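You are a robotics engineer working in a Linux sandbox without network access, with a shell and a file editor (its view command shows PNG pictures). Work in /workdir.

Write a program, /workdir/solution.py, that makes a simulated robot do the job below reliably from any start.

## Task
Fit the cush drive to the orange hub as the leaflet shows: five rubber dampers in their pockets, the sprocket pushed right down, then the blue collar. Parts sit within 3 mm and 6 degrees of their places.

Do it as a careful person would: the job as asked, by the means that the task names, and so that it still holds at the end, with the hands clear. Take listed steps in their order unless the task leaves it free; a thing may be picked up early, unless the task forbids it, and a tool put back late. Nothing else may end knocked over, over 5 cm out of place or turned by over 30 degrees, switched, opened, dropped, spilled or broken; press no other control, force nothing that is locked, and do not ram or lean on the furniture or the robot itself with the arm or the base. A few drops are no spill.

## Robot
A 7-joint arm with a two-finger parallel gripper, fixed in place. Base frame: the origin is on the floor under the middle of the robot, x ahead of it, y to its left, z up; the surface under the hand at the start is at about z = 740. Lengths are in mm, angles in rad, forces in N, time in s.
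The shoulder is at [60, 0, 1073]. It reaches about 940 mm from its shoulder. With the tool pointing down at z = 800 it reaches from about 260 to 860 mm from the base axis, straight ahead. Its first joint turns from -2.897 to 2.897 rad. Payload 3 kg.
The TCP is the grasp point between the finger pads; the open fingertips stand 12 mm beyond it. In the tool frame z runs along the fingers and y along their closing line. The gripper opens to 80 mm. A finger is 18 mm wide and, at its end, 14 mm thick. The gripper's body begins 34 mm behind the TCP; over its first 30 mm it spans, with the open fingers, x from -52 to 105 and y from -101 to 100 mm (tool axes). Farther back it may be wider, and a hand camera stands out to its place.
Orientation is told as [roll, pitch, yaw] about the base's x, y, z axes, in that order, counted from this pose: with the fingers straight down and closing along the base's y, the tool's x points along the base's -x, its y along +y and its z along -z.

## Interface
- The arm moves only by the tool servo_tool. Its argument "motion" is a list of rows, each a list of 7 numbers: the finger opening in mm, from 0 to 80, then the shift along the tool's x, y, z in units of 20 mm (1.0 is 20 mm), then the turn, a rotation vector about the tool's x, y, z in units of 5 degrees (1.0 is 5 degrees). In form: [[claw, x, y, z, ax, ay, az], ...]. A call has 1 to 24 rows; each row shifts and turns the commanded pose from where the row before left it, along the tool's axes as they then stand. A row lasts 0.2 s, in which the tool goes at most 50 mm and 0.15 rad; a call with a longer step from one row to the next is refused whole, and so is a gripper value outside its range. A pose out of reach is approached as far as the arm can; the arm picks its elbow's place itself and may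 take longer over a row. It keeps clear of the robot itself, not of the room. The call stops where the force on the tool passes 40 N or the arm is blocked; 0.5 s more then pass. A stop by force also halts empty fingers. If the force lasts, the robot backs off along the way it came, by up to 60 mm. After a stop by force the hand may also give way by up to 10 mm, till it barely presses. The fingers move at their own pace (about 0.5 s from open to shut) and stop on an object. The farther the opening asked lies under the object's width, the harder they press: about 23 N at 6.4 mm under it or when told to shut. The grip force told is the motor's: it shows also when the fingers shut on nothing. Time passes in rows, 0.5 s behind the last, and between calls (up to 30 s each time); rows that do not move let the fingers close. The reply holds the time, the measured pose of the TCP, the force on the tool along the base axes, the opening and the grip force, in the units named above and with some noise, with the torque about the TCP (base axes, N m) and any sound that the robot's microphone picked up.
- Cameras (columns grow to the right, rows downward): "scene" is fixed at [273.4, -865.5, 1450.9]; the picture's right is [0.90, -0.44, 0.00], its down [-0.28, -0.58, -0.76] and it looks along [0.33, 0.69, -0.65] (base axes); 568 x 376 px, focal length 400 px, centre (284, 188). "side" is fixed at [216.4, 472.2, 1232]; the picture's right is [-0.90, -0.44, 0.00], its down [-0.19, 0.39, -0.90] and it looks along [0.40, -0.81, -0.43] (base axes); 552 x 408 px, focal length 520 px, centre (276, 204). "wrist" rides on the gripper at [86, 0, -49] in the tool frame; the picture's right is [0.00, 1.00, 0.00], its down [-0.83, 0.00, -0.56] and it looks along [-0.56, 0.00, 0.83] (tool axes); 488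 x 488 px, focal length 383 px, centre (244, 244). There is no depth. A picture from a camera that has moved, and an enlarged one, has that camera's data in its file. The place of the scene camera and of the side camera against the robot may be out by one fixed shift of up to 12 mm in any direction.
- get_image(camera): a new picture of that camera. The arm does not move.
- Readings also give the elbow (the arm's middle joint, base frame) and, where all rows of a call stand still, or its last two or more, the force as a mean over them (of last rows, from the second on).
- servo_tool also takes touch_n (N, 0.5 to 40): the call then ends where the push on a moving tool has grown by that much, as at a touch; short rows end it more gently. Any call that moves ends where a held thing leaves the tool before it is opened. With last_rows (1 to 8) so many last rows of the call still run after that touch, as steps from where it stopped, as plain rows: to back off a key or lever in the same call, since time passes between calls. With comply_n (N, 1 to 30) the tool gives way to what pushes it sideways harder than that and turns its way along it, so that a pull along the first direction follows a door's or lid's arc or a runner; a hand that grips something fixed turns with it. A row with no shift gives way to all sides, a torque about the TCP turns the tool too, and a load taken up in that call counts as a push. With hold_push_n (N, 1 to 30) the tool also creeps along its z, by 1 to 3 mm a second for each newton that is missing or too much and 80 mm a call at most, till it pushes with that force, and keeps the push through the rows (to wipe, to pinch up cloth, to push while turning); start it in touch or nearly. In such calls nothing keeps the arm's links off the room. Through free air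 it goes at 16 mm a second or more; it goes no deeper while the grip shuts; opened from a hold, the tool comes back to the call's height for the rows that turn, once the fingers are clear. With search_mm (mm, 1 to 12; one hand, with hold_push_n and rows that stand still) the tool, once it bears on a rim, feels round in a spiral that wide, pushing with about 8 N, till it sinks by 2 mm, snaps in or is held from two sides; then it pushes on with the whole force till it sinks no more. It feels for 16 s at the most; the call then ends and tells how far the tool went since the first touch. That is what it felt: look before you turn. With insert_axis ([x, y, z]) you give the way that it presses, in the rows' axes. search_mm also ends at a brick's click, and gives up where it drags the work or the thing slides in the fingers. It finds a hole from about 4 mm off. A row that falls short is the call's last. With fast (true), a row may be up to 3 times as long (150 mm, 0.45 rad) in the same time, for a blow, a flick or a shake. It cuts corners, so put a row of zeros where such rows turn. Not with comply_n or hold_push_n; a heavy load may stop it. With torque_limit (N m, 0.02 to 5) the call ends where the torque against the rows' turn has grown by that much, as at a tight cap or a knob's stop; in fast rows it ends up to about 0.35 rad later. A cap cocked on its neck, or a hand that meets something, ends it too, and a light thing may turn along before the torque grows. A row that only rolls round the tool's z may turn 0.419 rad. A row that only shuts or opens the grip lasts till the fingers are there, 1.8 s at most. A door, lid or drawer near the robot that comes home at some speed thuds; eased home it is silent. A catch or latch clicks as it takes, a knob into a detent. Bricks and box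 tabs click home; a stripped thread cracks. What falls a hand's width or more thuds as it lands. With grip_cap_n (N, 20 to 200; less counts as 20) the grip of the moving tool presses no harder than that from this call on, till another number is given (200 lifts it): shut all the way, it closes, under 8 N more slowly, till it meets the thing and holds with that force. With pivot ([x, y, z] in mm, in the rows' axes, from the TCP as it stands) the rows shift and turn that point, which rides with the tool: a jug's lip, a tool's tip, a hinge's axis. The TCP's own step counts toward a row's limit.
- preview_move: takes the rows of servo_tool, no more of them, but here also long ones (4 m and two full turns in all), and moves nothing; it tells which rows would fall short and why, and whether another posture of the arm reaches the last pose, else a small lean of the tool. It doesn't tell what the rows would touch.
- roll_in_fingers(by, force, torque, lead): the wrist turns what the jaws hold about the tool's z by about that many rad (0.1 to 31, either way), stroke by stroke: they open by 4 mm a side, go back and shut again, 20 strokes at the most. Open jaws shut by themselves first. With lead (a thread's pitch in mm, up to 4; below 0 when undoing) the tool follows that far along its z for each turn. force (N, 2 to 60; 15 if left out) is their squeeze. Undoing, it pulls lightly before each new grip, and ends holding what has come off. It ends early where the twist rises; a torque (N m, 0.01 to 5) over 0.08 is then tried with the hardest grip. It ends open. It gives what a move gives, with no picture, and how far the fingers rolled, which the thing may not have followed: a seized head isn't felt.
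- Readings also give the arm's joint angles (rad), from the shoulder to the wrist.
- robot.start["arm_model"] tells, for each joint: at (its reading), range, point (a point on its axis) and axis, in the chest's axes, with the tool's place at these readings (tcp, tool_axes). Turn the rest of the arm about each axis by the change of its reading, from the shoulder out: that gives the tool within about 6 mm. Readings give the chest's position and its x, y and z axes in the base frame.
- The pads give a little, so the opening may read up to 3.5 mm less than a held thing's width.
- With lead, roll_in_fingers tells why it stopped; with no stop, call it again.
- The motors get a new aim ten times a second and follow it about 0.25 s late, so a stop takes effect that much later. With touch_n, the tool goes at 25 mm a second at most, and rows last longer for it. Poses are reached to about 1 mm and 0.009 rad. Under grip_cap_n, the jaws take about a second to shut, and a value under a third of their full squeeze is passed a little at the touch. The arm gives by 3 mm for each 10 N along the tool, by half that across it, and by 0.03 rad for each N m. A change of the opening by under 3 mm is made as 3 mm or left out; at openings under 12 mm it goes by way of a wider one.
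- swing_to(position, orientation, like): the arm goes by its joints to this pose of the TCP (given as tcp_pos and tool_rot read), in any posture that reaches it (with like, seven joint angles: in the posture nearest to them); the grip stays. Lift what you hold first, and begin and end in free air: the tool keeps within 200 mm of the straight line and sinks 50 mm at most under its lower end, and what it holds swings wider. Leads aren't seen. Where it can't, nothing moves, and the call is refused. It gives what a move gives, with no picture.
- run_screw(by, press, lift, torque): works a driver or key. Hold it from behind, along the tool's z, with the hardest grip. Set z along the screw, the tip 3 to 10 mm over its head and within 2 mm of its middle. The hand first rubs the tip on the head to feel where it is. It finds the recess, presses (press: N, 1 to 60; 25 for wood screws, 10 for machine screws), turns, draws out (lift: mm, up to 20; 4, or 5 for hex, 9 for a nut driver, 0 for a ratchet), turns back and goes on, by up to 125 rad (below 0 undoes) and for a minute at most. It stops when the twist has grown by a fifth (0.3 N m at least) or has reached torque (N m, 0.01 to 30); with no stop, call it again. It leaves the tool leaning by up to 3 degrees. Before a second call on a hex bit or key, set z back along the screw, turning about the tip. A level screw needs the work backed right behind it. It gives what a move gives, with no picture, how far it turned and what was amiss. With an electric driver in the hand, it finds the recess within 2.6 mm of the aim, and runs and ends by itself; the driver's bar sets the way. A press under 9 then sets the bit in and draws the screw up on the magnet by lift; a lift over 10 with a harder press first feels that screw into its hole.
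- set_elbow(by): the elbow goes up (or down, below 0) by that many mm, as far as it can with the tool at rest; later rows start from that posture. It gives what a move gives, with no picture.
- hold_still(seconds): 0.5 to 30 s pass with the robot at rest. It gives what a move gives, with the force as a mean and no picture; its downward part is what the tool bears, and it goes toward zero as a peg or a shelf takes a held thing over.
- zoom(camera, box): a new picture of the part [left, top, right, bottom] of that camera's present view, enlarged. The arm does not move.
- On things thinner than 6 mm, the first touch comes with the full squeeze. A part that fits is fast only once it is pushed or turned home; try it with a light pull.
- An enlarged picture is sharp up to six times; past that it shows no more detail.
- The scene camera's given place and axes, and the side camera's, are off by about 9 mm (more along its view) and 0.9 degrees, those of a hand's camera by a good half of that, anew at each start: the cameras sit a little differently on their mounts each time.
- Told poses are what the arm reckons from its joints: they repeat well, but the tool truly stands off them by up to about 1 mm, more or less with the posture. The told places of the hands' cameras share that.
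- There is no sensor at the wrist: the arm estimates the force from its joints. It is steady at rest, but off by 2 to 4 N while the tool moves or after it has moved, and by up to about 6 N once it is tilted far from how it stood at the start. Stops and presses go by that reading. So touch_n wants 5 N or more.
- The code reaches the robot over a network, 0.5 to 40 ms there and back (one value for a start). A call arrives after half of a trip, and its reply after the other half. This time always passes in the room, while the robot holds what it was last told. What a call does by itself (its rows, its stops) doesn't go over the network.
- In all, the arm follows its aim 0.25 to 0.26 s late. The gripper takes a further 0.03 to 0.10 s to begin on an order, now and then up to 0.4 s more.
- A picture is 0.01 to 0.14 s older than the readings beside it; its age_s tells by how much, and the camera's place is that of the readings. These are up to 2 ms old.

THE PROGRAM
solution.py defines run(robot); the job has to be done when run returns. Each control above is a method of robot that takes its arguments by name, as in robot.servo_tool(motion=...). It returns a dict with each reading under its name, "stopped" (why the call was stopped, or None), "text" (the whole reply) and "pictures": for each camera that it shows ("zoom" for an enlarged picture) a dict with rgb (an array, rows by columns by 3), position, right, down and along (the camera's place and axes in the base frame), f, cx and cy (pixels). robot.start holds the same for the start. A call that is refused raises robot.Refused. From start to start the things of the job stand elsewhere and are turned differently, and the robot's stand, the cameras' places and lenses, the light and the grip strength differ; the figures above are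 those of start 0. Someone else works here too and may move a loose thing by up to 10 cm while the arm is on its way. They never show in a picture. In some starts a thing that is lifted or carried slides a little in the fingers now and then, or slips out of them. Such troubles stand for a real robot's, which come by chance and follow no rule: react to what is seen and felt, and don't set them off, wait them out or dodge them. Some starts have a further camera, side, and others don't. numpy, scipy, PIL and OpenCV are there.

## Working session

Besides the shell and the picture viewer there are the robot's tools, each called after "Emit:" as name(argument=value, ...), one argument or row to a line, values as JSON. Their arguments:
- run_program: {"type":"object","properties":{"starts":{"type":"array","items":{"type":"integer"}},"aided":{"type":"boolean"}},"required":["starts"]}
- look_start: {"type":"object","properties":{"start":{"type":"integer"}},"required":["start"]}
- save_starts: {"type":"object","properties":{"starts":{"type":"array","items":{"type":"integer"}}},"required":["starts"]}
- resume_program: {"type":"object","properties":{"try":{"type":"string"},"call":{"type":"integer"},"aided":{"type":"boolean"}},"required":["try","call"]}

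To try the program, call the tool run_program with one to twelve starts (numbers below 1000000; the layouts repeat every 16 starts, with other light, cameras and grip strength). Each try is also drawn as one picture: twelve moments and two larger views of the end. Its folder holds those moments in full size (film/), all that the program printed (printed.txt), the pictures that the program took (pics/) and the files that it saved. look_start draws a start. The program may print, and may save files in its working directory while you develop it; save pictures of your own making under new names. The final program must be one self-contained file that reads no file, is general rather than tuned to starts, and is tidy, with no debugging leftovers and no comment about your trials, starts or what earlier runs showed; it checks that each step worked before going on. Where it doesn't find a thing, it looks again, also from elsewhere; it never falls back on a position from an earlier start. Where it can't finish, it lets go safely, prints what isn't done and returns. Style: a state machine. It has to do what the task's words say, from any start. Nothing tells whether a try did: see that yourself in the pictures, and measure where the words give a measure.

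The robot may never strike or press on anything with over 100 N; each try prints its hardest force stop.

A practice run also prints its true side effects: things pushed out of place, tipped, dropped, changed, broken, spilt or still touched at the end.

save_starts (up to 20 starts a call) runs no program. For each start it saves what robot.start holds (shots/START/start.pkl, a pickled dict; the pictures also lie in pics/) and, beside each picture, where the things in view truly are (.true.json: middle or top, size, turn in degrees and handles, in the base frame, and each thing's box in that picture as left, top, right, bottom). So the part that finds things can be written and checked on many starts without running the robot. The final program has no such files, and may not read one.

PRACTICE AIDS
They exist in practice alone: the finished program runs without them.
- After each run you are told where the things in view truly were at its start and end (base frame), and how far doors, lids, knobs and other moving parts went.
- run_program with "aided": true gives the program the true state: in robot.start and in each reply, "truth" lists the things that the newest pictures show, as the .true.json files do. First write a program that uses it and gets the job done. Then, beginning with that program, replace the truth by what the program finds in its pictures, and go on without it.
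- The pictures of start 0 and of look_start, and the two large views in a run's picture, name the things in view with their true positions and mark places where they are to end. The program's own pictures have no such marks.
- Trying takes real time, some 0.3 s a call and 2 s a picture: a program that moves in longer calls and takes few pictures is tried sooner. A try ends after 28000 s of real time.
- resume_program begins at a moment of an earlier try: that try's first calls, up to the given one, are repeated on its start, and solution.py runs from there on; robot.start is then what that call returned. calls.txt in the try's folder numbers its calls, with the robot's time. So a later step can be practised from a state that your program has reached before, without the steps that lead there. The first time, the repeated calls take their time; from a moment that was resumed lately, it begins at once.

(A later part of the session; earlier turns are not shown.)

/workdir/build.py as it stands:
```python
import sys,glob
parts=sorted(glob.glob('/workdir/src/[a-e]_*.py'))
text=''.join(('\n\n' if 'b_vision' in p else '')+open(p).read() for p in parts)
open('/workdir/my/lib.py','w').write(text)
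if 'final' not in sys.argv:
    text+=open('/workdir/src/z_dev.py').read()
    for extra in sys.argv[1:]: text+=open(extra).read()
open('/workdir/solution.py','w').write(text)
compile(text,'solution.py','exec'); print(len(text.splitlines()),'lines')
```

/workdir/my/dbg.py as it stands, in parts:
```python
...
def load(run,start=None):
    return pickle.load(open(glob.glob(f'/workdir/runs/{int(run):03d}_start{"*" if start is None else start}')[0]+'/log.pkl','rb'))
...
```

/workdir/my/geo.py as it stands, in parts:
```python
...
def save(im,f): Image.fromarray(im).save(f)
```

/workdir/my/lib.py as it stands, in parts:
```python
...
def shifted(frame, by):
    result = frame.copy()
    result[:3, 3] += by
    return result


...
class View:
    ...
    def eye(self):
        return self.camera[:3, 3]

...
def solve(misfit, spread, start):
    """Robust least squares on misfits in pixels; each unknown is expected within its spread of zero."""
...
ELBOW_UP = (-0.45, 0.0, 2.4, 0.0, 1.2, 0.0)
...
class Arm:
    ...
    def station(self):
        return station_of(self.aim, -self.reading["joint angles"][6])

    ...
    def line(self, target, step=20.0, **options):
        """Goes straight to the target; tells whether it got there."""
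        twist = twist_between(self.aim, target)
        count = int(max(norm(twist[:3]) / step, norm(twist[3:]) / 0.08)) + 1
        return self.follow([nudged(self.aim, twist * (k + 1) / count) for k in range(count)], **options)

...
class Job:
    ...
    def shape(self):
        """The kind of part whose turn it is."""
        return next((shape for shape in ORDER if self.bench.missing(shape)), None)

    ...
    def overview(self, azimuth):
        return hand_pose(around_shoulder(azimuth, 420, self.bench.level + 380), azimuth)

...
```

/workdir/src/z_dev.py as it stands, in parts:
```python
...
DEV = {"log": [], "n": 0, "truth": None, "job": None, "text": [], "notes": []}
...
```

```bash
cd /workdir; cat > my/probe.py <<'EOF'

def _m(job):
    arm = job.arm; r = arm.robot
    az0 = float(arm.station[0])
    print("az0", az0, r.start["joint angles"])
    def sw(pos, ori, like):
        try:
            x = r.swing_to(position=list(map(float, pos)), orientation=ori, **({} if like is None else dict(like=like))); print("ok", x["t"], x["joint angles"], x["tcp_pos"], x["stopped"]); return True
        except r.Refused as e: print("refused", np.round(pos), ori, str(e)[:100])
    for share in (1, 0.9, 0.8, 0.7, 0.6, 0.5, 0.25, 0):
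        az = az0 * share
        if sw(job.overview(az)[:3, 3], [0.0, 0.0, az], [az, *ELBOW_UP]): break
    for az in (1.0, 1.5, 1.7, 1.9, 2.0, 2.2):
        sw(job.overview(az)[:3, 3], [0.0, 0.0, az], [az, *ELBOW_UP])
DEV["main"] = _m
EOF
python3 build.py my/probe.py
python3 - <<'EOF'
import glob,json,pickle,numpy as np
for d in sorted(glob.glob('/workdir/shots/*'),key=lambda s:int(s.split('/')[-1])):
    s=pickle.load(open(d+'/start.pkl','rb'))
    th=[]
    for f in glob.glob(d+'/**/*.true.json',recursive=True):
        j=json.load(open(f)); th+= j if isinstance(j,list) else j.get('things',[])
    hub=[t for t in th if 'hub' in t['name']]
    p=np.array(s['tcp_pos'])-[60,0,0]
    c=hub[0].get('centre') or hub[0].get('middle') if hub else None
    print(d.split('/')[-1], 'tcp az %.2f r %.0f z %.0f'%(np.arctan2(p[1],p[0]),np.hypot(*p[:2]),p[2]), 'hub az %.2f r %.0f'%(np.arctan2(c[1],c[0]-60),np.hypot(c[0]-60,c[1])) if c else None, np.round(s['joint angles'],1))
EOF
```

```text
2016 lines
0 tcp az 0.15 r 398 z 1134 None [ 0.1 -0.5  0.   2.4  0.   1.2  0.1]
1 tcp az 0.67 r 491 z 1103 None [ 0.7 -0.2  0.   2.2  0.   1.1  0.7]
2 tcp az 0.44 r 354 z 1159 None [ 0.4 -0.7  0.   2.5  0.   1.3  0.4]
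3 tcp az -0.10 r 482 z 1129 None [-0.1 -0.2 -0.   2.2 -0.   1.2 -0.1]
4 tcp az 0.21 r 402 z 1092 None [ 0.2 -0.5  0.   2.5  0.   1.1  0.2]
5 tcp az -0.04 r 389 z 1111 None [ 0.  -0.5 -0.   2.5 -0.   1.2 -0. ]
6 tcp az -0.69 r 427 z 1136 None [-0.2 -0.4 -0.4  2.3 -0.2  1.2 -0.5]
7 tcp az -0.43 r 345 z 1170 None [-0.4 -0.7 -0.1  2.4 -0.   1.4 -0.4]
8 tcp az 1.49 r 380 z 1077 None [ 1.3 -0.5  0.2  2.6  0.1  1.1  1.4]
9 tcp az 0.41 r 323 z 1173 None [ 0.3 -0.8  0.1  2.5  0.1  1.4  0.3]
10 tcp az 2.03 r 509 z 1141 None [ 1.9 -0.2  0.1  2.1  0.   1.2  2. ]
11 tcp az 1.15 r 520 z 1171 None [ 1.1 -0.1  0.   2.   0.   1.3  1.2]
12 tcp az 0.64 r 377 z 1110 None [ 0.7 -0.6 -0.   2.5 -0.   1.2  0.7]
13 tcp az 1.42 r 504 z 1178 None [ 1.3 -0.2  0.1  2.   0.   1.3  1.4]
14 tcp az 1.03 r 527 z 1109 None [ 1.  -0.1  0.   2.1  0.   1.2  1. ]
15 tcp az 0.42 r 372 z 1098 None [ 0.4 -0.6  0.   2.6  0.   1.2  0.4]
122 tcp az 2.04 r 406 z 1180 None [ 1.  -0.8  0.8  2.2  0.5  1.5  1.5]
134 tcp az 0.50 r 477 z 1165 None [ 0.5 -0.3  0.   2.1  0.   1.3  0.5]
135 tcp az 0.05 r 424 z 1112 None [ 0.  -0.4  0.   2.4  0.   1.2  0. ]
136 tcp az -0.15 r 401 z 1128 None [-0.1 -0.5 -0.   2.4 -0.   1.2 -0.1]
138 tcp az 0.85 r 417 z 1132 None [ 0.8 -0.4  0.   2.4  0.   1.2  0.8]
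141 tcp az 0.24 r 352 z 1172 None [ 0.2 -0.7  0.   2.4  0.   1.4  0.2]
150 tcp az -1.02 r 481 z 1095 None [-1.  -0.2 -0.   2.2 -0.   1.1 -1. ]
151 tcp az 0.26 r 352 z 1150 None [ 0.2 -0.7  0.   2.5  0.   1.3  0.2]
152 tcp az 1.34 r 357 z 1136 None [ 1.3 -0.6  0.   2.5  0.   1.3  1.3]
154 tcp az 1.55 r 538 z 1101 None [ 1.4 -0.1  0.1  2.1  0.   1.1  1.5]
157 tcp az 1.45 r 531 z 1147 None [ 1.3 -0.1  0.1  2.   0.   1.3  1.4]
166 tcp az -0.95 r 448 z 1174 None [-0.  -0.5 -0.8  2.2 -0.4  1.4 -0.6]
167 tcp az -0.04 r 470 z 1143 None [-0.  -0.3 -0.   2.2 -0.   1.2 -0. ]
168 tcp az 1.12 r 527 z 1101 None [ 1.1 -0.1  0.   2.1  0.   1.1  1.1]
170 tcp az 0.66 r 401 z 1139 None [ 0.6 -0.5  0.   2.4  0.   1.2  0.6]
184 tcp az 1.02 r 419 z 1170 None [ 1.  -0.4 -0.   2.3 -0.   1.3  1. ]
186 tcp az 0.81 r 461 z 1131 None [ 0.8 -0.3  0.   2.2  0.   1.2  0.8]
202 tcp az 0.63 r 481 z 1102 None [ 0.6 -0.2  0.   2.2  0.   1.1  0.6]
218 tcp az 1.74 r 500 z 1179 None [ 0.8 -0.3  0.8  2.   0.2  1.3  1.6]
234 tcp az 1.45 r 424 z 1140 None [ 1.3 -0.4  0.1  2.3  0.   1.2  1.4]
250 tcp az 0.50 r 432 z 1102 None [ 0.5 -0.4  0.   2.4  0.   1.1  0.5]
```

Emit:
run_program(
  starts=[122],
  aided=true,
)

```text
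start 122: the program ran to its end; ended at 0 s after 14 calls; force stops 0; side effects: none; picture: runs/037_start122/film.png
truly, at the start (base frame, mm): rubber damper middle [127.0, 464.0, 754.0], turned 44.0 degrees; rubber damper middle [211.0, 706.0, 754.0], turned 158.0 degrees; rubber damper middle [109.0, 372.0, 754.0], turned 45.0 degrees; rubber damper middle [-11.0, 520.0, 754.0], turned 88.0 degrees; rubber damper middle [33.0, 680.0, 754.0], turned -91.0 degrees; sprocket flange middle [324.0, 394.0, 768.0], turned 17.0 degrees; axle collar middle [633.0, 652.0, 749.0], turned -98.0 degrees
truly, at the end (base frame, mm): rubber damper middle [127.0, 464.0, 754.0], turned 44.0 degrees; rubber damper middle [211.0, 706.0, 754.0], turned 158.0 degrees; rubber damper middle [109.0, 372.0, 754.0], turned 45.0 degrees; rubber damper middle [-11.0, 520.0, 754.0], turned 88.0 degrees; rubber damper middle [33.0, 680.0, 754.0], turned -91.0 degrees; sprocket flange middle [324.0, 394.0, 768.0], turned 17.0 degrees; axle collar middle [633.0, 652.0, 749.0], turned -98.0 degrees
az0 2.0431422409703828 [0.951, -0.785, 0.799, 2.244, 0.532, 1.517, 1.546]
refused [-131.  374. 1123.] [0.0, 0.0, 2.0431422409703828] it found no way there; nothing moved
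refused [ -51.  405. 1123.] [0.0, 0.0, 1.8388280168733446] it found no way there; nothing moved
refused [  33.  419. 1123.] [0.0, 0.0, 1.6345137927763063] it found no way there; nothing moved
refused [ 119.  416. 1123.] [0.0, 0.0, 1.430199568679268] it found no way there; nothing moved
refused [ 202.  395. 1123.] [0.0, 0.0, 1.2258853445822295] it found no way there; nothing moved
refused [ 279.  358. 1123.] [0.0, 0.0, 1.0215711204851914] it found no way there; nothing moved
refused [ 426.  205. 1123.] [0.0, 0.0, 0.5107855602425957] it found no way there; nothing moved
refused [ 480.    0. 1123.] [0.0, 0.0, 0.0] it found no way there; nothing moved
refused [ 287.  353. 1123.] [0.0, 0.0, 1.0] it found no way there; nothing moved
refused [  90.  419. 1123.] [0.0, 0.0, 1.5] it found no way there; nothing moved
refused [   6.  416. 1123.] [0.0, 0.0, 1.7] it found no way there; nothing moved
refused [ -76.  397. 1123.] [0.0, 0.0, 1.9] it found no way there; nothing moved
refused [-115.  382. 1123.] [0.0, 0.0, 2.0] it found no way there; nothing moved
refused [-187.  340. 1123.] [0.0, 0.0, 2.2] it found no way there; nothing moved

{} real 4
```

```bash
cd /workdir; cat > my/probe.py <<'EOF'

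def _m(job):
    arm = job.arm; r = arm.robot
    az0 = float(arm.station[0])
    print("az0", az0, r.start["joint angles"], r.start["elbow"])
    def sw(pos, ori, like):
        try:
            x = r.swing_to(position=list(map(float, pos)), orientation=ori, **({} if like is None else dict(like=like))); print("ok", x["t"], x["joint angles"], x["tcp_pos"], x["stopped"]); return True
        except r.Refused as e: print("refused", np.round(pos), ori, str(e)[:100])
    for k in range(3):
        x = r.set_elbow(by=150); print("elbow", x["t"], x["joint angles"], x["elbow"], x["tcp_pos"], x["stopped"])
    for az in (az0, 1.2):
        sw(job.overview(az)[:3, 3], [0.0, 0.0, az], [az, *ELBOW_UP])
DEV["main"] = _m
EOF
python3 build.py my/probe.py; ls shots/122 shots/122/pics
```

```text
2015 lines
shots/122:
pics
start.pkl

shots/122/pics:
000_scene.json
000_scene.png
000_scene.true.json
000_side.json
000_side.png
000_side.true.json
000_wrist.json
000_wrist.png
000_wrist.true.json
```

Emit:
run_program(
  starts=[122],
  aided=true,
)

```text
start 122: the program ran to its end; ended at 3 s after 5 calls; force stops 0; side effects: none; picture: runs/038_start122/film.png
truly, at the start (base frame, mm): rubber damper middle [127.0, 464.0, 754.0], turned 44.0 degrees; rubber damper middle [211.0, 706.0, 754.0], turned 158.0 degrees; rubber damper middle [109.0, 372.0, 754.0], turned 45.0 degrees; rubber damper middle [-11.0, 520.0, 754.0], turned 88.0 degrees; rubber damper middle [33.0, 680.0, 754.0], turned -91.0 degrees; sprocket flange middle [324.0, 394.0, 768.0], turned 17.0 degrees; axle collar middle [633.0, 652.0, 749.0], turned -98.0 degrees
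truly, at the end (base frame, mm): rubber damper middle [127.0, 464.0, 754.0], turned 44.0 degrees; rubber damper middle [211.0, 706.0, 754.0], turned 158.0 degrees; rubber damper middle [109.0, 372.0, 754.0], turned 45.0 degrees; rubber damper middle [-11.0, 520.0, 754.0], turned 88.0 degrees; rubber damper middle [33.0, 680.0, 754.0], turned -91.0 degrees; sprocket flange middle [324.0, 394.0, 768.0], turned 17.0 degrees; axle collar middle [633.0, 652.0, 749.0], turned -98.0 degrees
az0 2.0431422409703828 [0.951, -0.785, 0.799, 2.244, 0.532, 1.517, 1.546] [-94.1, -114.1, 1337.0]
elbow 0.9 [0.951, -0.785, 0.799, 2.244, 0.532, 1.517, 1.546] [-94.1, -114.1, 1337.0] [-124.8, 361.7, 1180.0] None
elbow 1.7 [0.951, -0.785, 0.799, 2.244, 0.532, 1.517, 1.546] [-94.1, -114.1, 1337.0] [-124.8, 361.7, 1180.0] None
elbow 2.5 [0.951, -0.785, 0.799, 2.244, 0.532, 1.517, 1.546] [-94.1, -114.1, 1337.0] [-124.8, 361.7, 1180.0] None
refused [-131.  374. 1123.] [0.0, 0.0, 2.0431422409703828] it found no way there; nothing moved
refused [ 212.  391. 1123.] [0.0, 0.0, 1.2] it found no way there; nothing moved

{} real 1
```

View /workdir/shots/122/pics/000_scene.png

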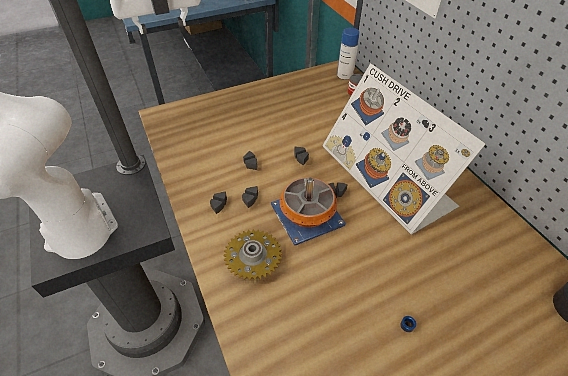

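View /workdir/shots/122/pics/000_side.png

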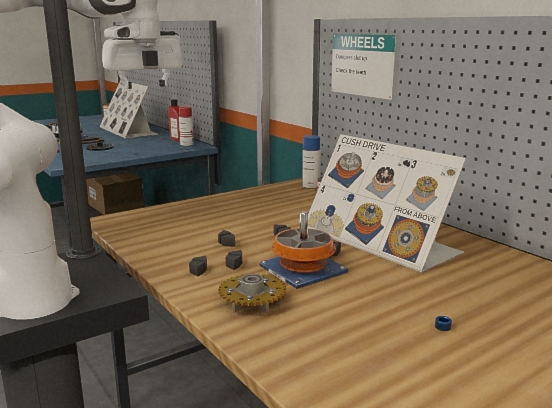

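```bash
cd /workdir; python3 - <<'EOF'
import pickle
s=pickle.load(open('shots/122/start.pkl','rb'))
print({k:v for k,v in s.items() if k not in('pictures','text')})
s=pickle.load(open('shots/218/start.pkl','rb'))
print(s['joint angles'],s['elbow'])
EOF
ls runs | tail -20; cat runs/038_start122/calls.txt
```

```text
{'stopped': None, 't': 0.0, 'tcp_pos': [-124.8, 361.7, 1180.0], 'tool_rot': [0.0, 0.0, 0.0], 'contact_force': [0.0, 0.0, 0.0], 'wrist_torque': [0.0, 0.0, 0.0], 'opening': 80.0, 'gripper_force': 0.0, 'joint angles': [0.951, -0.785, 0.799, 2.244, 0.532, 1.517, 1.546], 'elbow': [-94.1, -114.1, 1337.0], 'chest position': [0.0, 0.1, 1072.9], 'chest axes': [[1.0, 0.0, 0.0], [0.0, 1.0, 0.0], [0.0, 0.0, 1.0]], 'arm_model': {'at': [0.95103, -0.78522, 0.79901, 2.2438, 0.53198, 1.51617, 1.54689], 'range': [[-2.86234, 2.86234], [-1.72788, 1.72788], [-2.86234, 2.86234], [0.10472, 3.03687], [-2.86234, 2.86234], [-0.57596, 3.12414], [-3.64774, 2.07694]], 'point': [[60.0, 0.0, 0.0], [60.0, 0.0, 0.0], [-69.8, -181.9, 223.5], [-94.3, -114.4, 264.2], [-126.9, 273.8, 313.9], [-126.9, 273.8, 313.9], [-124.8, 361.7, 206.8]], 'axis': [[0.0, 0.0, 1.0], [-0.8141, 0.5808, 0.0], [-0.4106, -0.5755, 0.7072], [-0.8621, -0.0076, -0.5067], [0.0237, 0.9982, -0.0553], [-0.9997, 0.0237, -0.0003], [0.0003, -0.0007, -1.0]], 'slides': [False, False, False, False, False, False, False], 'tcp': [-124.8, 361.6, 106.8], 'tool_axes': [[-1.0, -0.0001, -0.0003], [-0.0001, 1.0, -0.0007], [0.0003, -0.0007, -1.0]]}}
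[0.819, -0.302, 0.819, 2.007, 0.225, 1.349, 1.562] [-11.0, 12.0, 1390.9]
031_start122
031_start123
031_start124
031_start125
031_start126
031_start127
031_start131
031_start133
032_start122
035_start119
035_start122
035_start136
035_start141
035_start152
035_start154
035_start166
035_start218
036_start122
037_start122
038_start122
1 0.9 s set_elbow
2 1.7 s set_elbow
3 2.5 s set_elbow
```

```bash
cd /workdir; python3 - <<'EOF'
import pickle,numpy as np
s=pickle.load(open('shots/122/start.pkl','rb'))
def ray(c,u,v):
    p=s['pictures'][c]; d=np.array(p['along'])+(u-p['cx'])/p['f']*np.array(p['right'])+(v-p['cy'])/p['f']*np.array(p['down'])
    return np.array(p['position'],float),d/np.linalg.norm(d)
def tri(rs):
    A=sum(np.eye(3)-np.outer(d,d) for o,d in rs); b=sum((np.eye(3)-np.outer(d,d))@o for o,d in rs)
    return np.linalg.solve(A,b)
print(tri([ray('scene',131,166),ray('side',80,252)]))
for c in s['pictures']: print(c,s['pictures'][c]['position'])
EOF
python3 - <<'EOF'
from PIL import Image
ids=[0,6,10,150,166,218,154,8]
W=Image.new('RGB',(4*400,2*280))
for k,i in enumerate(ids):
    im=Image.open(f'/workdir/shots/{i}/pics/000_scene.png').convert('RGB').resize((400,280)); W.paste(im,(k%4*400,k//4*280))
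W.save('/workdir/my/posts.png')
EOF
cat runs/031_start122/log.txt | head -30
```

```text
[-197.64117444  157.63229341  734.74533584]
scene [ 832.9  231.3 1622.7]
wrist [-211.7  360.6 1229.4]
side [1263.4 -188.1 1332.7]
[find_hub] #0 t0 j3=0.80 j5=0.53 j6=1.52 j7=1.55 o80.0
[back_off] #3 t3 j3=0.84 j5=1.09 j6=2.15 j7=0.62 o80.0
!! back_off@find_hub#3 damper z1168 hub-1
[find_hub] #4 t4 j3=0.72 j5=1.08 j6=2.29 j7=0.58 o80.0
[back_off] #7 t6 j3=0.72 j5=1.15 j6=2.35 j7=0.11 o80.0
!! back_off@find_hub#7 damper z1193 hub-1
[find_hub] #8 t7 j3=0.72 j5=1.15 j6=2.35 j7=0.12 o80.0
[back_off] #11 t8 j3=0.72 j5=1.15 j6=2.35 j7=0.12 o80.0
!! back_off@find_hub#11 damper z1193 hub-1
[find_hub] #12 t9 j3=0.72 j5=1.15 j6=2.35 j7=0.12 o80.0
[back_off] #15 t10 j3=0.72 j5=1.15 j6=2.35 j7=0.12 o80.0
!! back_off@find_hub#15 damper z1193 hub-1
[find_hub] #16 t11 j3=0.72 j5=1.15 j6=2.35 j7=0.12 o80.0
[back_off] #19 t12 j3=0.72 j5=1.15 j6=2.35 j7=0.12 o80.0
!! back_off@find_hub#19 damper z1193 hub-1
[find_hub] #20 t13 j3=0.72 j5=1.15 j6=2.35 j7=0.12 o80.0
[back_off] #23 t14 j3=0.72 j5=1.15 j6=2.35 j7=0.12 o80.0
!! back_off@find_hub#23 damper z1193 hub-1
[find_hub] #24 t14 j3=0.72 j5=1.15 j6=2.35 j7=0.12 o80.0
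[back_off] #27 t15 j3=0.72 j5=1.15 j6=2.35 j7=0.12 o80.0
!! back_off@find_hub#27 damper z1193 hub-1
[give_up] #27 t15 j3=0.72 j5=1.15 j6=2.35 j7=0.12 o80.0
!! give_up@back_off#27 damper z1193 hub-1
```

View /workdir/my/posts.png

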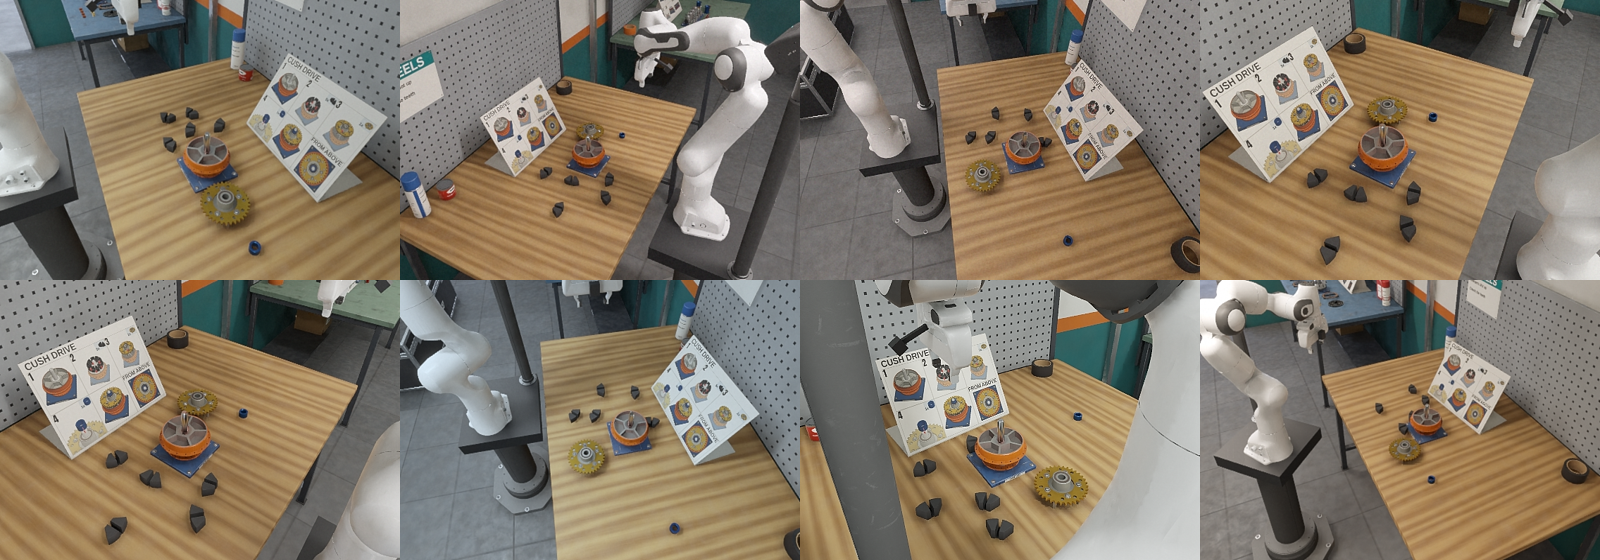

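```bash
cd /workdir; cat > my/probe.py <<'EOF'

def _m(job):
    arm = job.arm; r = arm.robot
    az0 = float(arm.station[0])
    print("az0", az0, r.start["joint angles"], r.start["elbow"])
    def sw(pos, ori, like):
        try:
            x = r.swing_to(position=list(map(float, pos)), orientation=ori, **({} if like is None else dict(like=like))); print("ok", x["t"], x["joint angles"], x["tcp_pos"], x["stopped"]); return True
        except r.Refused as e: print("refused", np.round(pos), ori, str(e)[:100])
    for k in range(5):
        ok = arm.line(shifted(arm.aim, np.array([40.0, 0, 0])))
        print("step", ok, arm.reading["joint angles"], arm.reading["elbow"], arm.reading["tcp_pos"], arm.reading["stopped"])
        az = float(arm.station[0])
        if sw(job.overview(az)[:3, 3], [0.0, 0.0, az], [az, *ELBOW_UP]): break
DEV["main"] = _m
EOF
python3 build.py my/probe.py
```

```text
2016 lines
```

Emit:
run_program(
  starts=[122],
  aided=true,
)

```text
start 122: the program ran to its end; ended at 5 s after 10 calls; force stops 0; side effects: none; picture: runs/039_start122/film.png
truly, at the start (base frame, mm): rubber damper middle [127.0, 464.0, 754.0], turned 44.0 degrees; rubber damper middle [211.0, 706.0, 754.0], turned 158.0 degrees; rubber damper middle [109.0, 372.0, 754.0], turned 45.0 degrees; rubber damper middle [-11.0, 520.0, 754.0], turned 88.0 degrees; rubber damper middle [33.0, 680.0, 754.0], turned -91.0 degrees; sprocket flange middle [324.0, 394.0, 768.0], turned 17.0 degrees; axle collar middle [633.0, 652.0, 749.0], turned -98.0 degrees
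truly, at the end (base frame, mm): rubber damper middle [127.0, 464.0, 754.0], turned 44.0 degrees; rubber damper middle [211.0, 706.0, 754.0], turned 158.0 degrees; rubber damper middle [109.0, 372.0, 754.0], turned 45.0 degrees; rubber damper middle [-11.0, 520.0, 754.0], turned 88.0 degrees; rubber damper middle [33.0, 680.0, 754.0], turned -91.0 degrees; sprocket flange middle [324.0, 394.0, 768.0], turned 17.0 degrees; axle collar middle [633.0, 652.0, 749.0], turned -98.0 degrees
az0 2.0431422409703828 [0.951, -0.785, 0.799, 2.244, 0.532, 1.517, 1.546] [-94.1, -114.1, 1337.0]
step True [0.724, -0.956, 0.829, 2.267, 0.649, 1.625, 1.326] [-149.9, -104.2, 1300.9] [-84.9, 361.7, 1180.2] None
refused [ -96.  390. 1123.] [0.0, 0.0, 1.9516601599487724] it found no way there; nothing moved
step False [0.405, -1.244, 0.857, 2.246, 0.843, 1.859, 1.066] [-224.1, -54.0, 1224.7] [-64.9, 361.6, 1179.9] None
refused [ -77.  397. 1123.] [0.0, 0.0, 1.9033755890998372] it found no way there; nothing moved
step False [0.405, -1.244, 0.857, 2.246, 0.843, 1.859, 1.068] [-224.1, -54.0, 1224.7] [-65.1, 361.7, 1179.8] None
refused [ -77.  397. 1123.] [0.0, 0.0, 1.9037842200908002] it found no way there; nothing moved
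step False [0.405, -1.244, 0.857, 2.246, 0.843, 1.859, 1.068] [-224.1, -54.0, 1224.7] [-65.0, 361.7, 1179.8] None
refused [ -77.  397. 1123.] [0.0, 0.0, 1.9035372658702918] it found no way there; nothing moved
step False [0.405, -1.244, 0.857, 2.246, 0.843, 1.859, 1.068] [-224.1, -54.0, 1224.7] [-65.0, 361.7, 1179.8] None
refused [ -77.  397. 1123.] [0.0, 0.0, 1.9035372658702918] it found no way there; nothing moved

{} real 3
```

View /workdir/runs/039_start122/film.png

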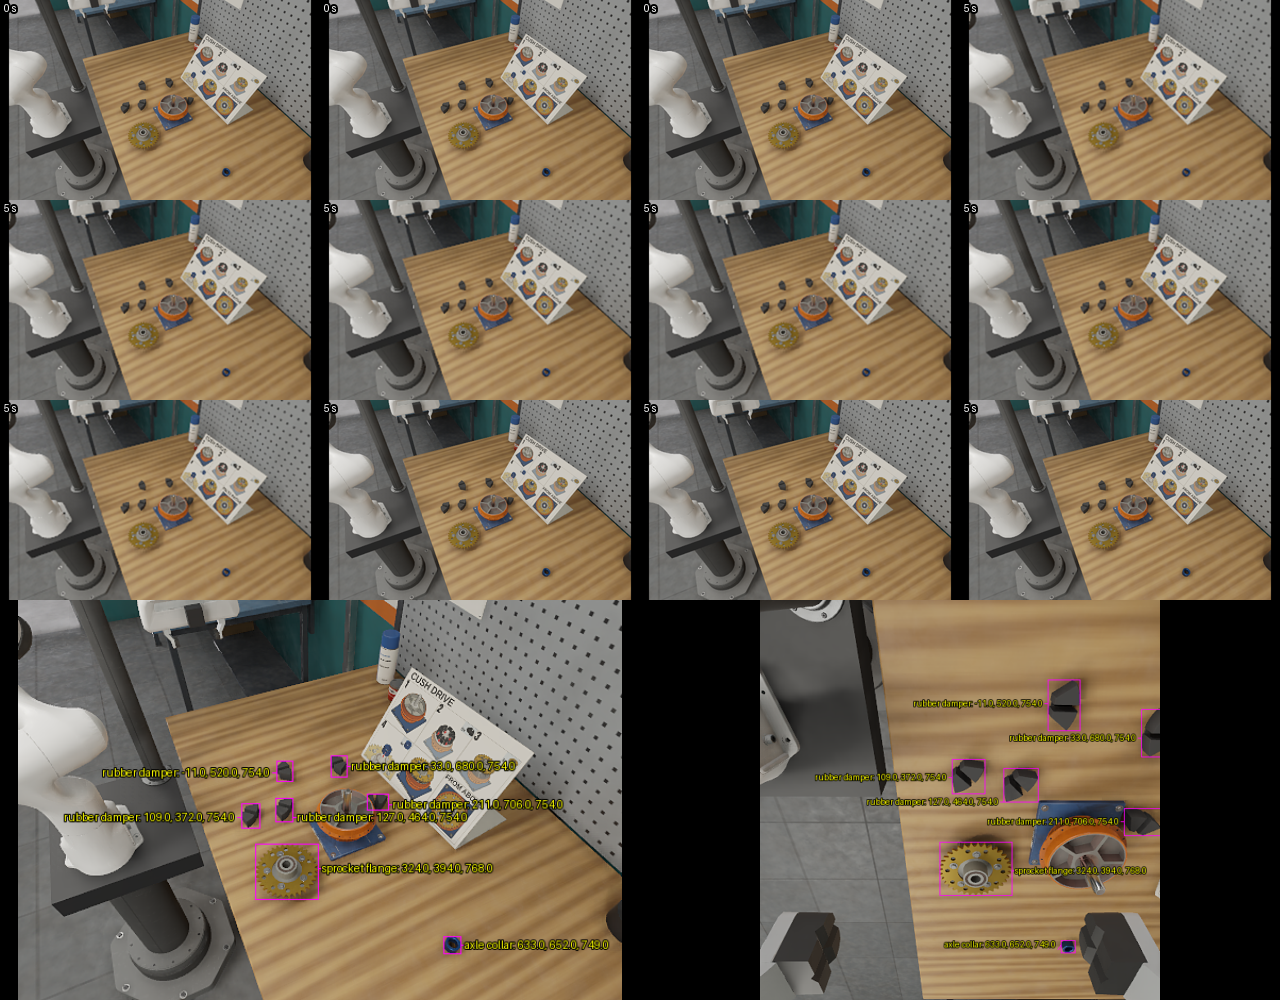

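```bash
cd /workdir; python3 - <<'EOF'
import pickle,numpy as np
from PIL import Image
s=pickle.load(open('shots/122/start.pkl','rb'))
def ray(c,u,v):
    p=s['pictures'][c]; d=np.array(p['along'])+(u-p['cx'])/p['f']*np.array(p['right'])+(v-p['cy'])/p['f']*np.array(p['down'])
    return np.array(p['position'],float),d/np.linalg.norm(d)
def plane(c,a,b):
    o,d=ray(c,*a); _,e=ray(c,*b); n=np.cross(d,e); return n,n@o
n1,c1=plane('scene',(131,166),(69,0)); n2,c2=plane('side',(80,252),(58,0))
for z in (735,1000,1200,1400):
    print(z,np.linalg.solve([n1[:2],n2[:2]],[c1-n1[2]*z,c2-n2[2]*z]))
def proj(c,P):
    p=s['pictures'][c]; d=np.array(P)-p['position']; z=d@p['along']; return np.round([p['cx']+p['f']*(d@p['right'])/z,p['cy']+p['f']*(d@p['down'])/z])
for P in ((60,0,740),(60,0,1073),(-125,362,1180),(-127,274,1387),(-94,-114,1337)): print(P,proj('scene',P),proj('side',P))
Image.open('shots/122/pics/000_side.png').crop((0,0,240,330)).resize((720,990),Image.LANCZOS).save('my/post_crop.png')
EOF
```

```text
735 [-150.10205697  153.56628907]
1000 [-145.89924087  160.13907114]
1200 [-142.72730419  165.09966138]
1400 [-139.5553675   170.06025163]
(60, 0, 740) [ 92. 242.] [ 37. 302.]
(60, 0, 1073) [ 34. 152.] [ 15. 154.]
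(-125, 362, 1180) [171.  34.] [147.  81.]
(-127, 274, 1387) [105. -58.] [105.  -6.]
(-94, -114, 1337) [-109.    7.] [-83.  16.]
```

View /workdir/my/post_crop.png

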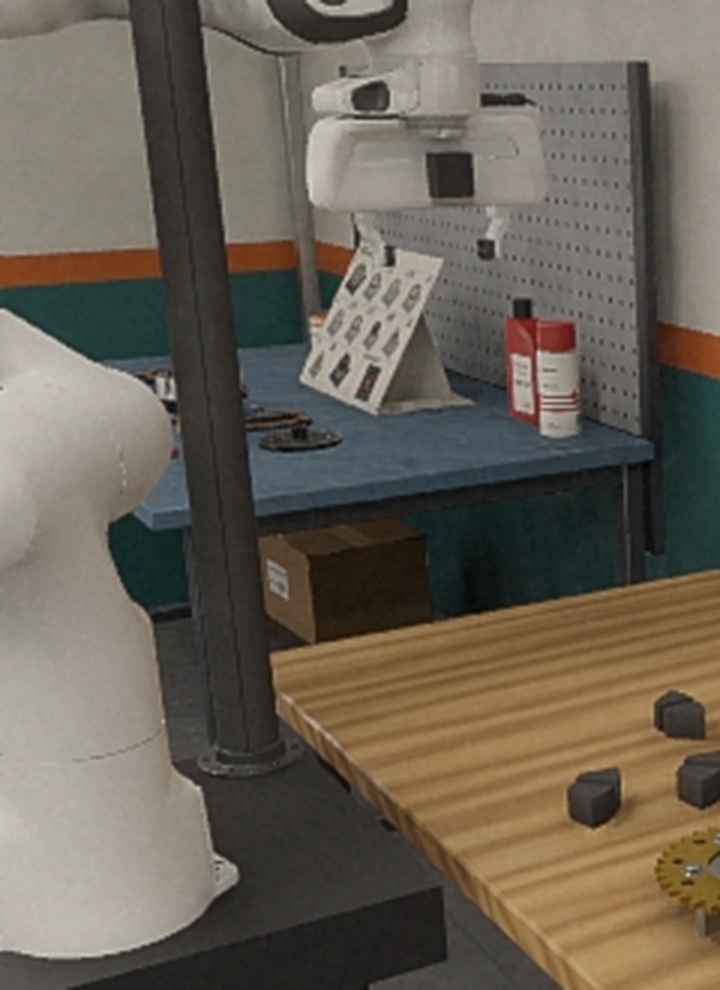

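Emit:
save_starts(
  starts=[1002,1018,1034,1050,1066,1082,1098,1114,1130,1146,1162,1178,1194,1210,1226,1242,1258,1274,1290,1306],
)

```text
shots/1002: start.pkl, pics/000_scene.true.json, pics/000_wrist.true.json, pics/000_side.true.json
shots/1018: start.pkl, pics/000_scene.true.json, pics/000_wrist.true.json, pics/000_side.true.json
shots/1034: start.pkl, pics/000_scene.true.json, pics/000_wrist.true.json, pics/000_side.true.json
shots/1050: start.pkl, pics/000_scene.true.json, pics/000_wrist.true.json, pics/000_side.true.json
shots/1066: start.pkl, pics/000_scene.true.json, pics/000_wrist.true.json, pics/000_side.true.json
shots/1082: start.pkl, pics/000_scene.true.json, pics/000_wrist.true.json, pics/000_side.true.json
shots/1098: start.pkl, pics/000_scene.true.json, pics/000_wrist.true.json, pics/000_side.true.json
shots/1114: start.pkl, pics/000_scene.true.json, pics/000_wrist.true.json, pics/000_side.true.json
shots/1130: start.pkl, pics/000_scene.true.json, pics/000_wrist.true.json, pics/000_side.true.json
shots/1146: start.pkl, pics/000_scene.true.json, pics/000_wrist.true.json, pics/000_side.true.json
shots/1162: start.pkl, pics/000_scene.true.json, pics/000_wrist.true.json, pics/000_side.true.json
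shots/1178: start.pkl, pics/000_scene.true.json, pics/000_wrist.true.json, pics/000_side.true.json
shots/1194: start.pkl, pics/000_scene.true.json, pics/000_wrist.true.json, pics/000_side.true.json
shots/1210: start.pkl, pics/000_scene.true.json, pics/000_wrist.true.json, pics/000_side.true.json
shots/1226: start.pkl, pics/000_scene.true.json, pics/000_wrist.true.json, pics/000_side.true.json
shots/1242: start.pkl, pics/000_scene.true.json, pics/000_wrist.true.json, pics/000_side.true.json
shots/1258: start.pkl, pics/000_scene.true.json, pics/000_wrist.true.json, pics/000_side.true.json
shots/1274: start.pkl, pics/000_scene.true.json, pics/000_wrist.true.json, pics/000_side.true.json
shots/1290: start.pkl, pics/000_scene.true.json, pics/000_wrist.true.json, pics/000_side.true.json
shots/1306: start.pkl, pics/000_scene.true.json, pics/000_wrist.true.json, pics/000_side.true.json
```

```bash
cd /workdir; cat > my/starts.py <<'EOF'
import glob,json,pickle,sys,numpy as np
lo=int(sys.argv[1])
for d in sorted(glob.glob('/workdir/shots/*'),key=lambda s:int(s.split('/')[-1])):
    n=int(d.split('/')[-1])
    if n<lo: continue
    s=pickle.load(open(d+'/start.pkl','rb'))
    p=np.array(s['tcp_pos'])-[60,0,0]
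    print(n, n%16,'az %.2f r %.0f z %.0f'%(np.arctan2(p[1],p[0]),np.hypot(*p[:2]),p[2]), np.round(s['joint angles'],1), s['elbow'], np.round(s['pictures']['scene']['position']))
EOF
python3 my/starts.py 1000
```

```text
1002 10 az 1.05 r 527 z 1105 [ 1.  -0.1  0.   2.1  0.   1.1  1. ] [87.1, 48.0, 1395.1] [ 908.  374. 1583.]
1018 10 az 1.54 r 443 z 1144 [ 1.1 -0.4  0.4  2.3  0.1  1.3  1.4] [12.9, -31.1, 1394.9] [1026.  241. 1391.]
1034 10 az 2.05 r 585 z 1083 [ 2.2  0.1 -0.1  1.9  0.   1.1  2. ] [4.0, 100.0, 1379.1] [ 933.  360. 1565.]
1050 10 az 1.02 r 451 z 1149 [ 1.  -0.3  0.   2.2  0.   1.3  1. ] [43.0, -22.0, 1398.2] [ 716.  119. 1646.]
1066 10 az 1.55 r 534 z 1146 [ 1.3 -0.1  0.2  2.   0.   1.3  1.5] [54.9, 54.9, 1395.0] [1212.   12. 1640.]
1082 10 az 1.90 r 502 z 1144 [ 1.  -0.3  0.8  2.1  0.2  1.3  1.7] [-5.1, 6.8, 1393.1] [ 873.  262. 1594.]
1098 10 az 0.56 r 363 z 1142 [ 0.5 -0.6  0.1  2.5  0.   1.3  0.5] [-45.0, -52.1, 1378.1] [ 931.  422. 1564.]
1114 10 az 0.69 r 461 z 1090 [ 0.7 -0.3  0.   2.3  0.   1.1  0.7] [54.0, -2.1, 1399.9] [-210.  285. 1637.]
1130 10 az 1.30 r 470 z 1140 [ 1.3 -0.3  0.   2.2  0.   1.2  1.3] [58.1, -5.9, 1400.1] [ 842.  295. 1626.]
1146 10 az 1.07 r 529 z 1112 [ 1.  -0.1  0.   2.1  0.   1.2  1.1] [86.0, 49.0, 1394.9] [ 992.  257. 1452.]
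1162 10 az 1.45 r 409 z 1118 [ 1.3 -0.5  0.1  2.4  0.1  1.2  1.4] [34.0, -62.0, 1393.0] [ 814.  416. 1667.]
1178 10 az 0.89 r 381 z 1149 [ 1.1 -0.6 -0.2  2.4 -0.1  1.3  1. ] [31.8, -103.1, 1381.9] [1014.  197. 1918.]
1194 10 az 1.09 r 518 z 1139 [ 1.1 -0.1  0.   2.   0.   1.2  1.1] [79.0, 36.9, 1397.2] [1182.  119. 1736.]
1210 10 az 0.65 r 369 z 1156 [ 0.6 -0.6  0.   2.4  0.   1.3  0.6] [-31.9, -61.9, 1380.0] [1004.  210. 1412.]
1226 10 az 0.79 r 479 z 1156 [ 0.8 -0.3  0.   2.1  0.   1.3  0.8] [59.8, 1.1, 1400.0] [ 982.  267. 1470.]
1242 10 az 1.14 r 457 z 1153 [ 1.3 -0.3 -0.2  2.2 -0.1  1.3  1.2] [67.0, -27.0, 1398.2] [-334.  172. 1469.]
1258 10 az 1.80 r 526 z 1167 [ 1.  -0.2  0.7  2.   0.1  1.3  1.7] [18.0, 37.9, 1395.0] [ 763.  100. 1607.]
1274 10 az 0.47 r 373 z 1097 [ 0.4 -0.6  0.   2.6  0.   1.2  0.5] [-32.0, -39.1, 1384.1] [1442.   16. 2024.]
1290 10 az 1.08 r 390 z 1174 [ 1.5 -0.6 -0.4  2.3 -0.2  1.4  1.3] [85.0, -110.0, 1379.1] [ 796.  152. 1609.]
1306 10 az 1.93 r 496 z 1179 [ 1.3 -0.3  0.6  2.   0.1  1.3  1.8] [12.9, 0.9, 1395.9] [1089.  179. 1859.]
```

```bash
cd /workdir; python3 - <<'EOF'
from PIL import Image
ids=[(1034,'scene'),(1082,'scene'),(1306,'scene'),(1274,'scene'),(1114,'scene'),(1242,'scene'),(1034,'side'),(1082,'side'),(1306,'side')]
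W=Image.new('RGB',(3*570,3*400))
for k,(i,c) in enumerate(ids):
    im=Image.open(f'/workdir/shots/{i}/pics/000_{c}.png').convert('RGB'); print(i,c,im.size); im.thumbnail((570,400)); W.paste(im,(k%3*570,k//3*400))
W.save('/workdir/my/posts.png')
EOF
```

```text
1034 scene (568, 376)
1082 scene (568, 376)
1306 scene (568, 376)
1274 scene (568, 376)
1114 scene (568, 376)
1242 scene (568, 376)
1034 side (552, 408)
1082 side (552, 408)
1306 side (552, 408)
```

View /workdir/my/posts.png

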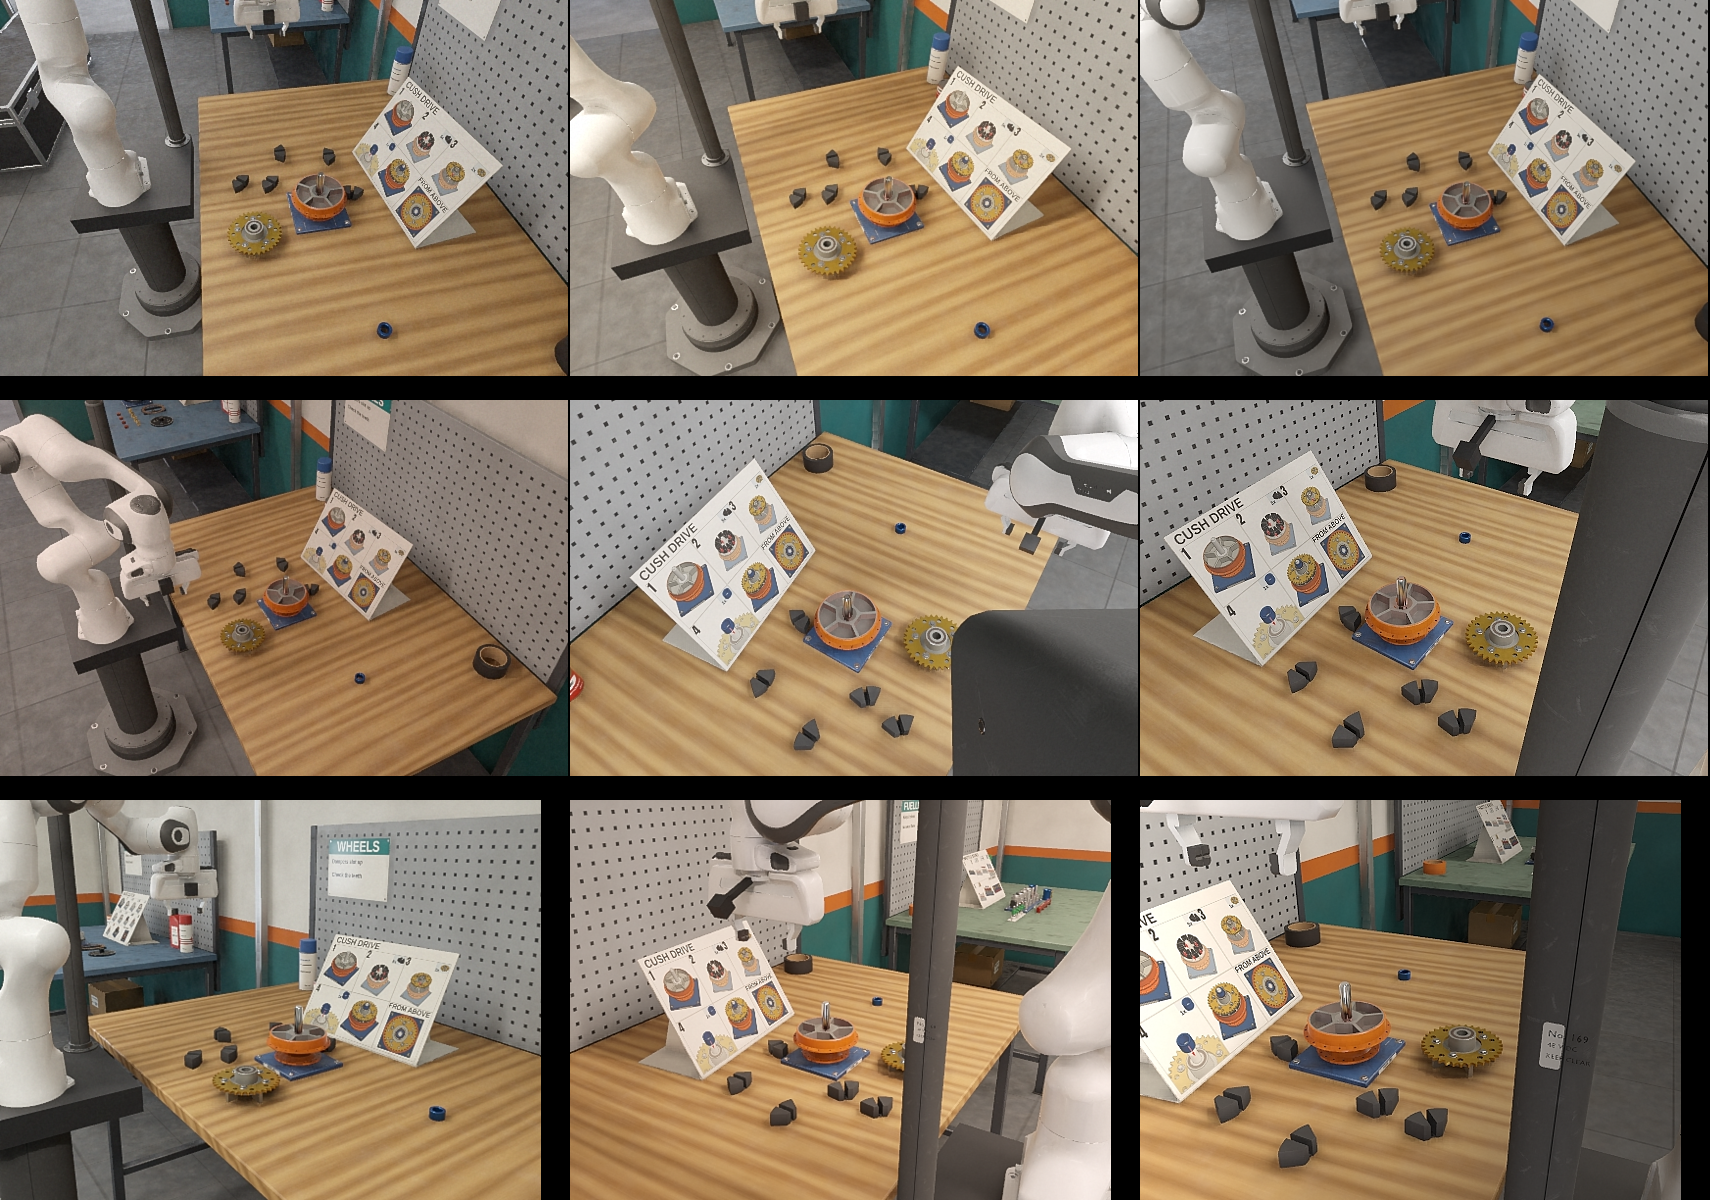

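```bash
cd /workdir; python3 - <<'EOF'
import pickle,numpy as np
def plane(n,c,a,b,k=1):
    s=pickle.load(open(f'shots/{n}/start.pkl','rb')); p=s['pictures'][c]
    r=lambda u,v: np.array(p['along'])+(u*k-p['cx'])/p['f']*np.array(p['right'])+(v*k-p['cy'])/p['f']*np.array(p['down'])
    m=np.cross(r(*a),r(*b)); m/=np.linalg.norm(m); print(n,c,np.round(p['position'])); return m,m@p['position']
k=408/400
P=[plane(1034,'scene',(178,142),(140,0)),plane(1082,'scene',(143,160),(83,0)),plane(1306,'scene',(154,160),(122,0)),plane(1082,'side',(373,0),(350,400),k),plane(1306,'side',(445,0),(415,400),k),plane(122,'side',(80,252),(58,0)),plane(1034,'side',(72,247),(58,15),k),plane(122,'scene',(131,166),(69,0))]
for z in (740,1000,1200,1400):
    A=np.array([m[:2] for m,c in P]); b=np.array([c-m[2]*z for m,c in P]); x=np.linalg.lstsq(A,b,rcond=None)[0]; print(z,x.round(),(A@x-b).round())
EOF
```

```text
1034 scene [ 933.  360. 1565.]
1082 scene [ 873.  262. 1594.]
1306 scene [1089.  179. 1859.]
1082 side [-756.  -65. 1382.]
1306 side [-497.  136. 1276.]
122 side [1263. -188. 1333.]
1034 side [1283. -189. 1273.]
122 scene [ 833.  231. 1623.]
740 [-178.  156.] [ -2.   1. -22.  -0.  11.  -4.  13.   4.]
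1000 [-164.  163.] [  3.   9. -25.  -1.   0.  -2.  12.   4.]
1200 [-154.  168.] [  7.  16. -27.  -2.  -8.  -0.  12.   3.]
1400 [-144.  172.] [ 11.  22. -30.  -2. -16.   1.  11.   3.]
```

```bash
cd /workdir; python3 - <<'EOF'
import pickle,glob,numpy as np
from PIL import Image, ImageDraw
out=[]
for d in glob.glob('shots/*'):
    s=pickle.load(open(d+'/start.pkl','rb'))
    for c,p in s['pictures'].items():
        if c=='wrist': continue
        def proj(P):
            e=np.array(P)-p['position']; z=e@p['along']; return (p['cx']+p['f']*(e@p['right'])/z,p['cy']+p['f']*(e@p['down'])/z,z)
        h,w=p['rgb'].shape[:2]
        vis=[0<u<w and 0<v<h and z>0 for u,v,z in (proj((-150,160,zz)) for zz in range(800,1600,50))]
        e=np.array(p['position'])[:2]-(-150,160); ang=abs(e[1])/np.linalg.norm(e)
        if sum(vis)>4: out.append((ang,d,c,sum(vis),p))
out.sort(key=lambda o:-o[0])
W=Image.new('RGB',(3*570,2*410))
for k,(ang,d,c,n,p) in enumerate(out[:6]):
    print(round(ang,2),d,c,n,np.round(p['position']))
    im=Image.fromarray(p['rgb']); dr=ImageDraw.Draw(im)
    def proj(P):
        e=np.array(P)-p['position']; z=e@p['along']; return (p['cx']+p['f']*(e@p['right'])/z,p['cy']+p['f']*(e@p['down'])/z)
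    dr.line([proj((-190,160,740)),proj((-190,160,1300))],fill='red'); dr.line([proj((-190,160,740)),proj((-40,160,1350))],fill='lime')
    W.paste(im,(k%3*570,k//3*410))
W.save('my/posts.png')
EOF
```

```text
1.0 shots/135 side 8 [-135. 1265. 1425.]
1.0 shots/6 scene 13 [ -77. 1095. 1886.]
0.98 shots/154 scene 5 [-195.  -96. 1392.]
0.96 shots/166 side 5 [ 194. 1386. 1536.]
0.69 shots/8 scene 13 [1033. -974. 1897.]
0.51 shots/152 scene 8 [1064. -567. 1710.]
```

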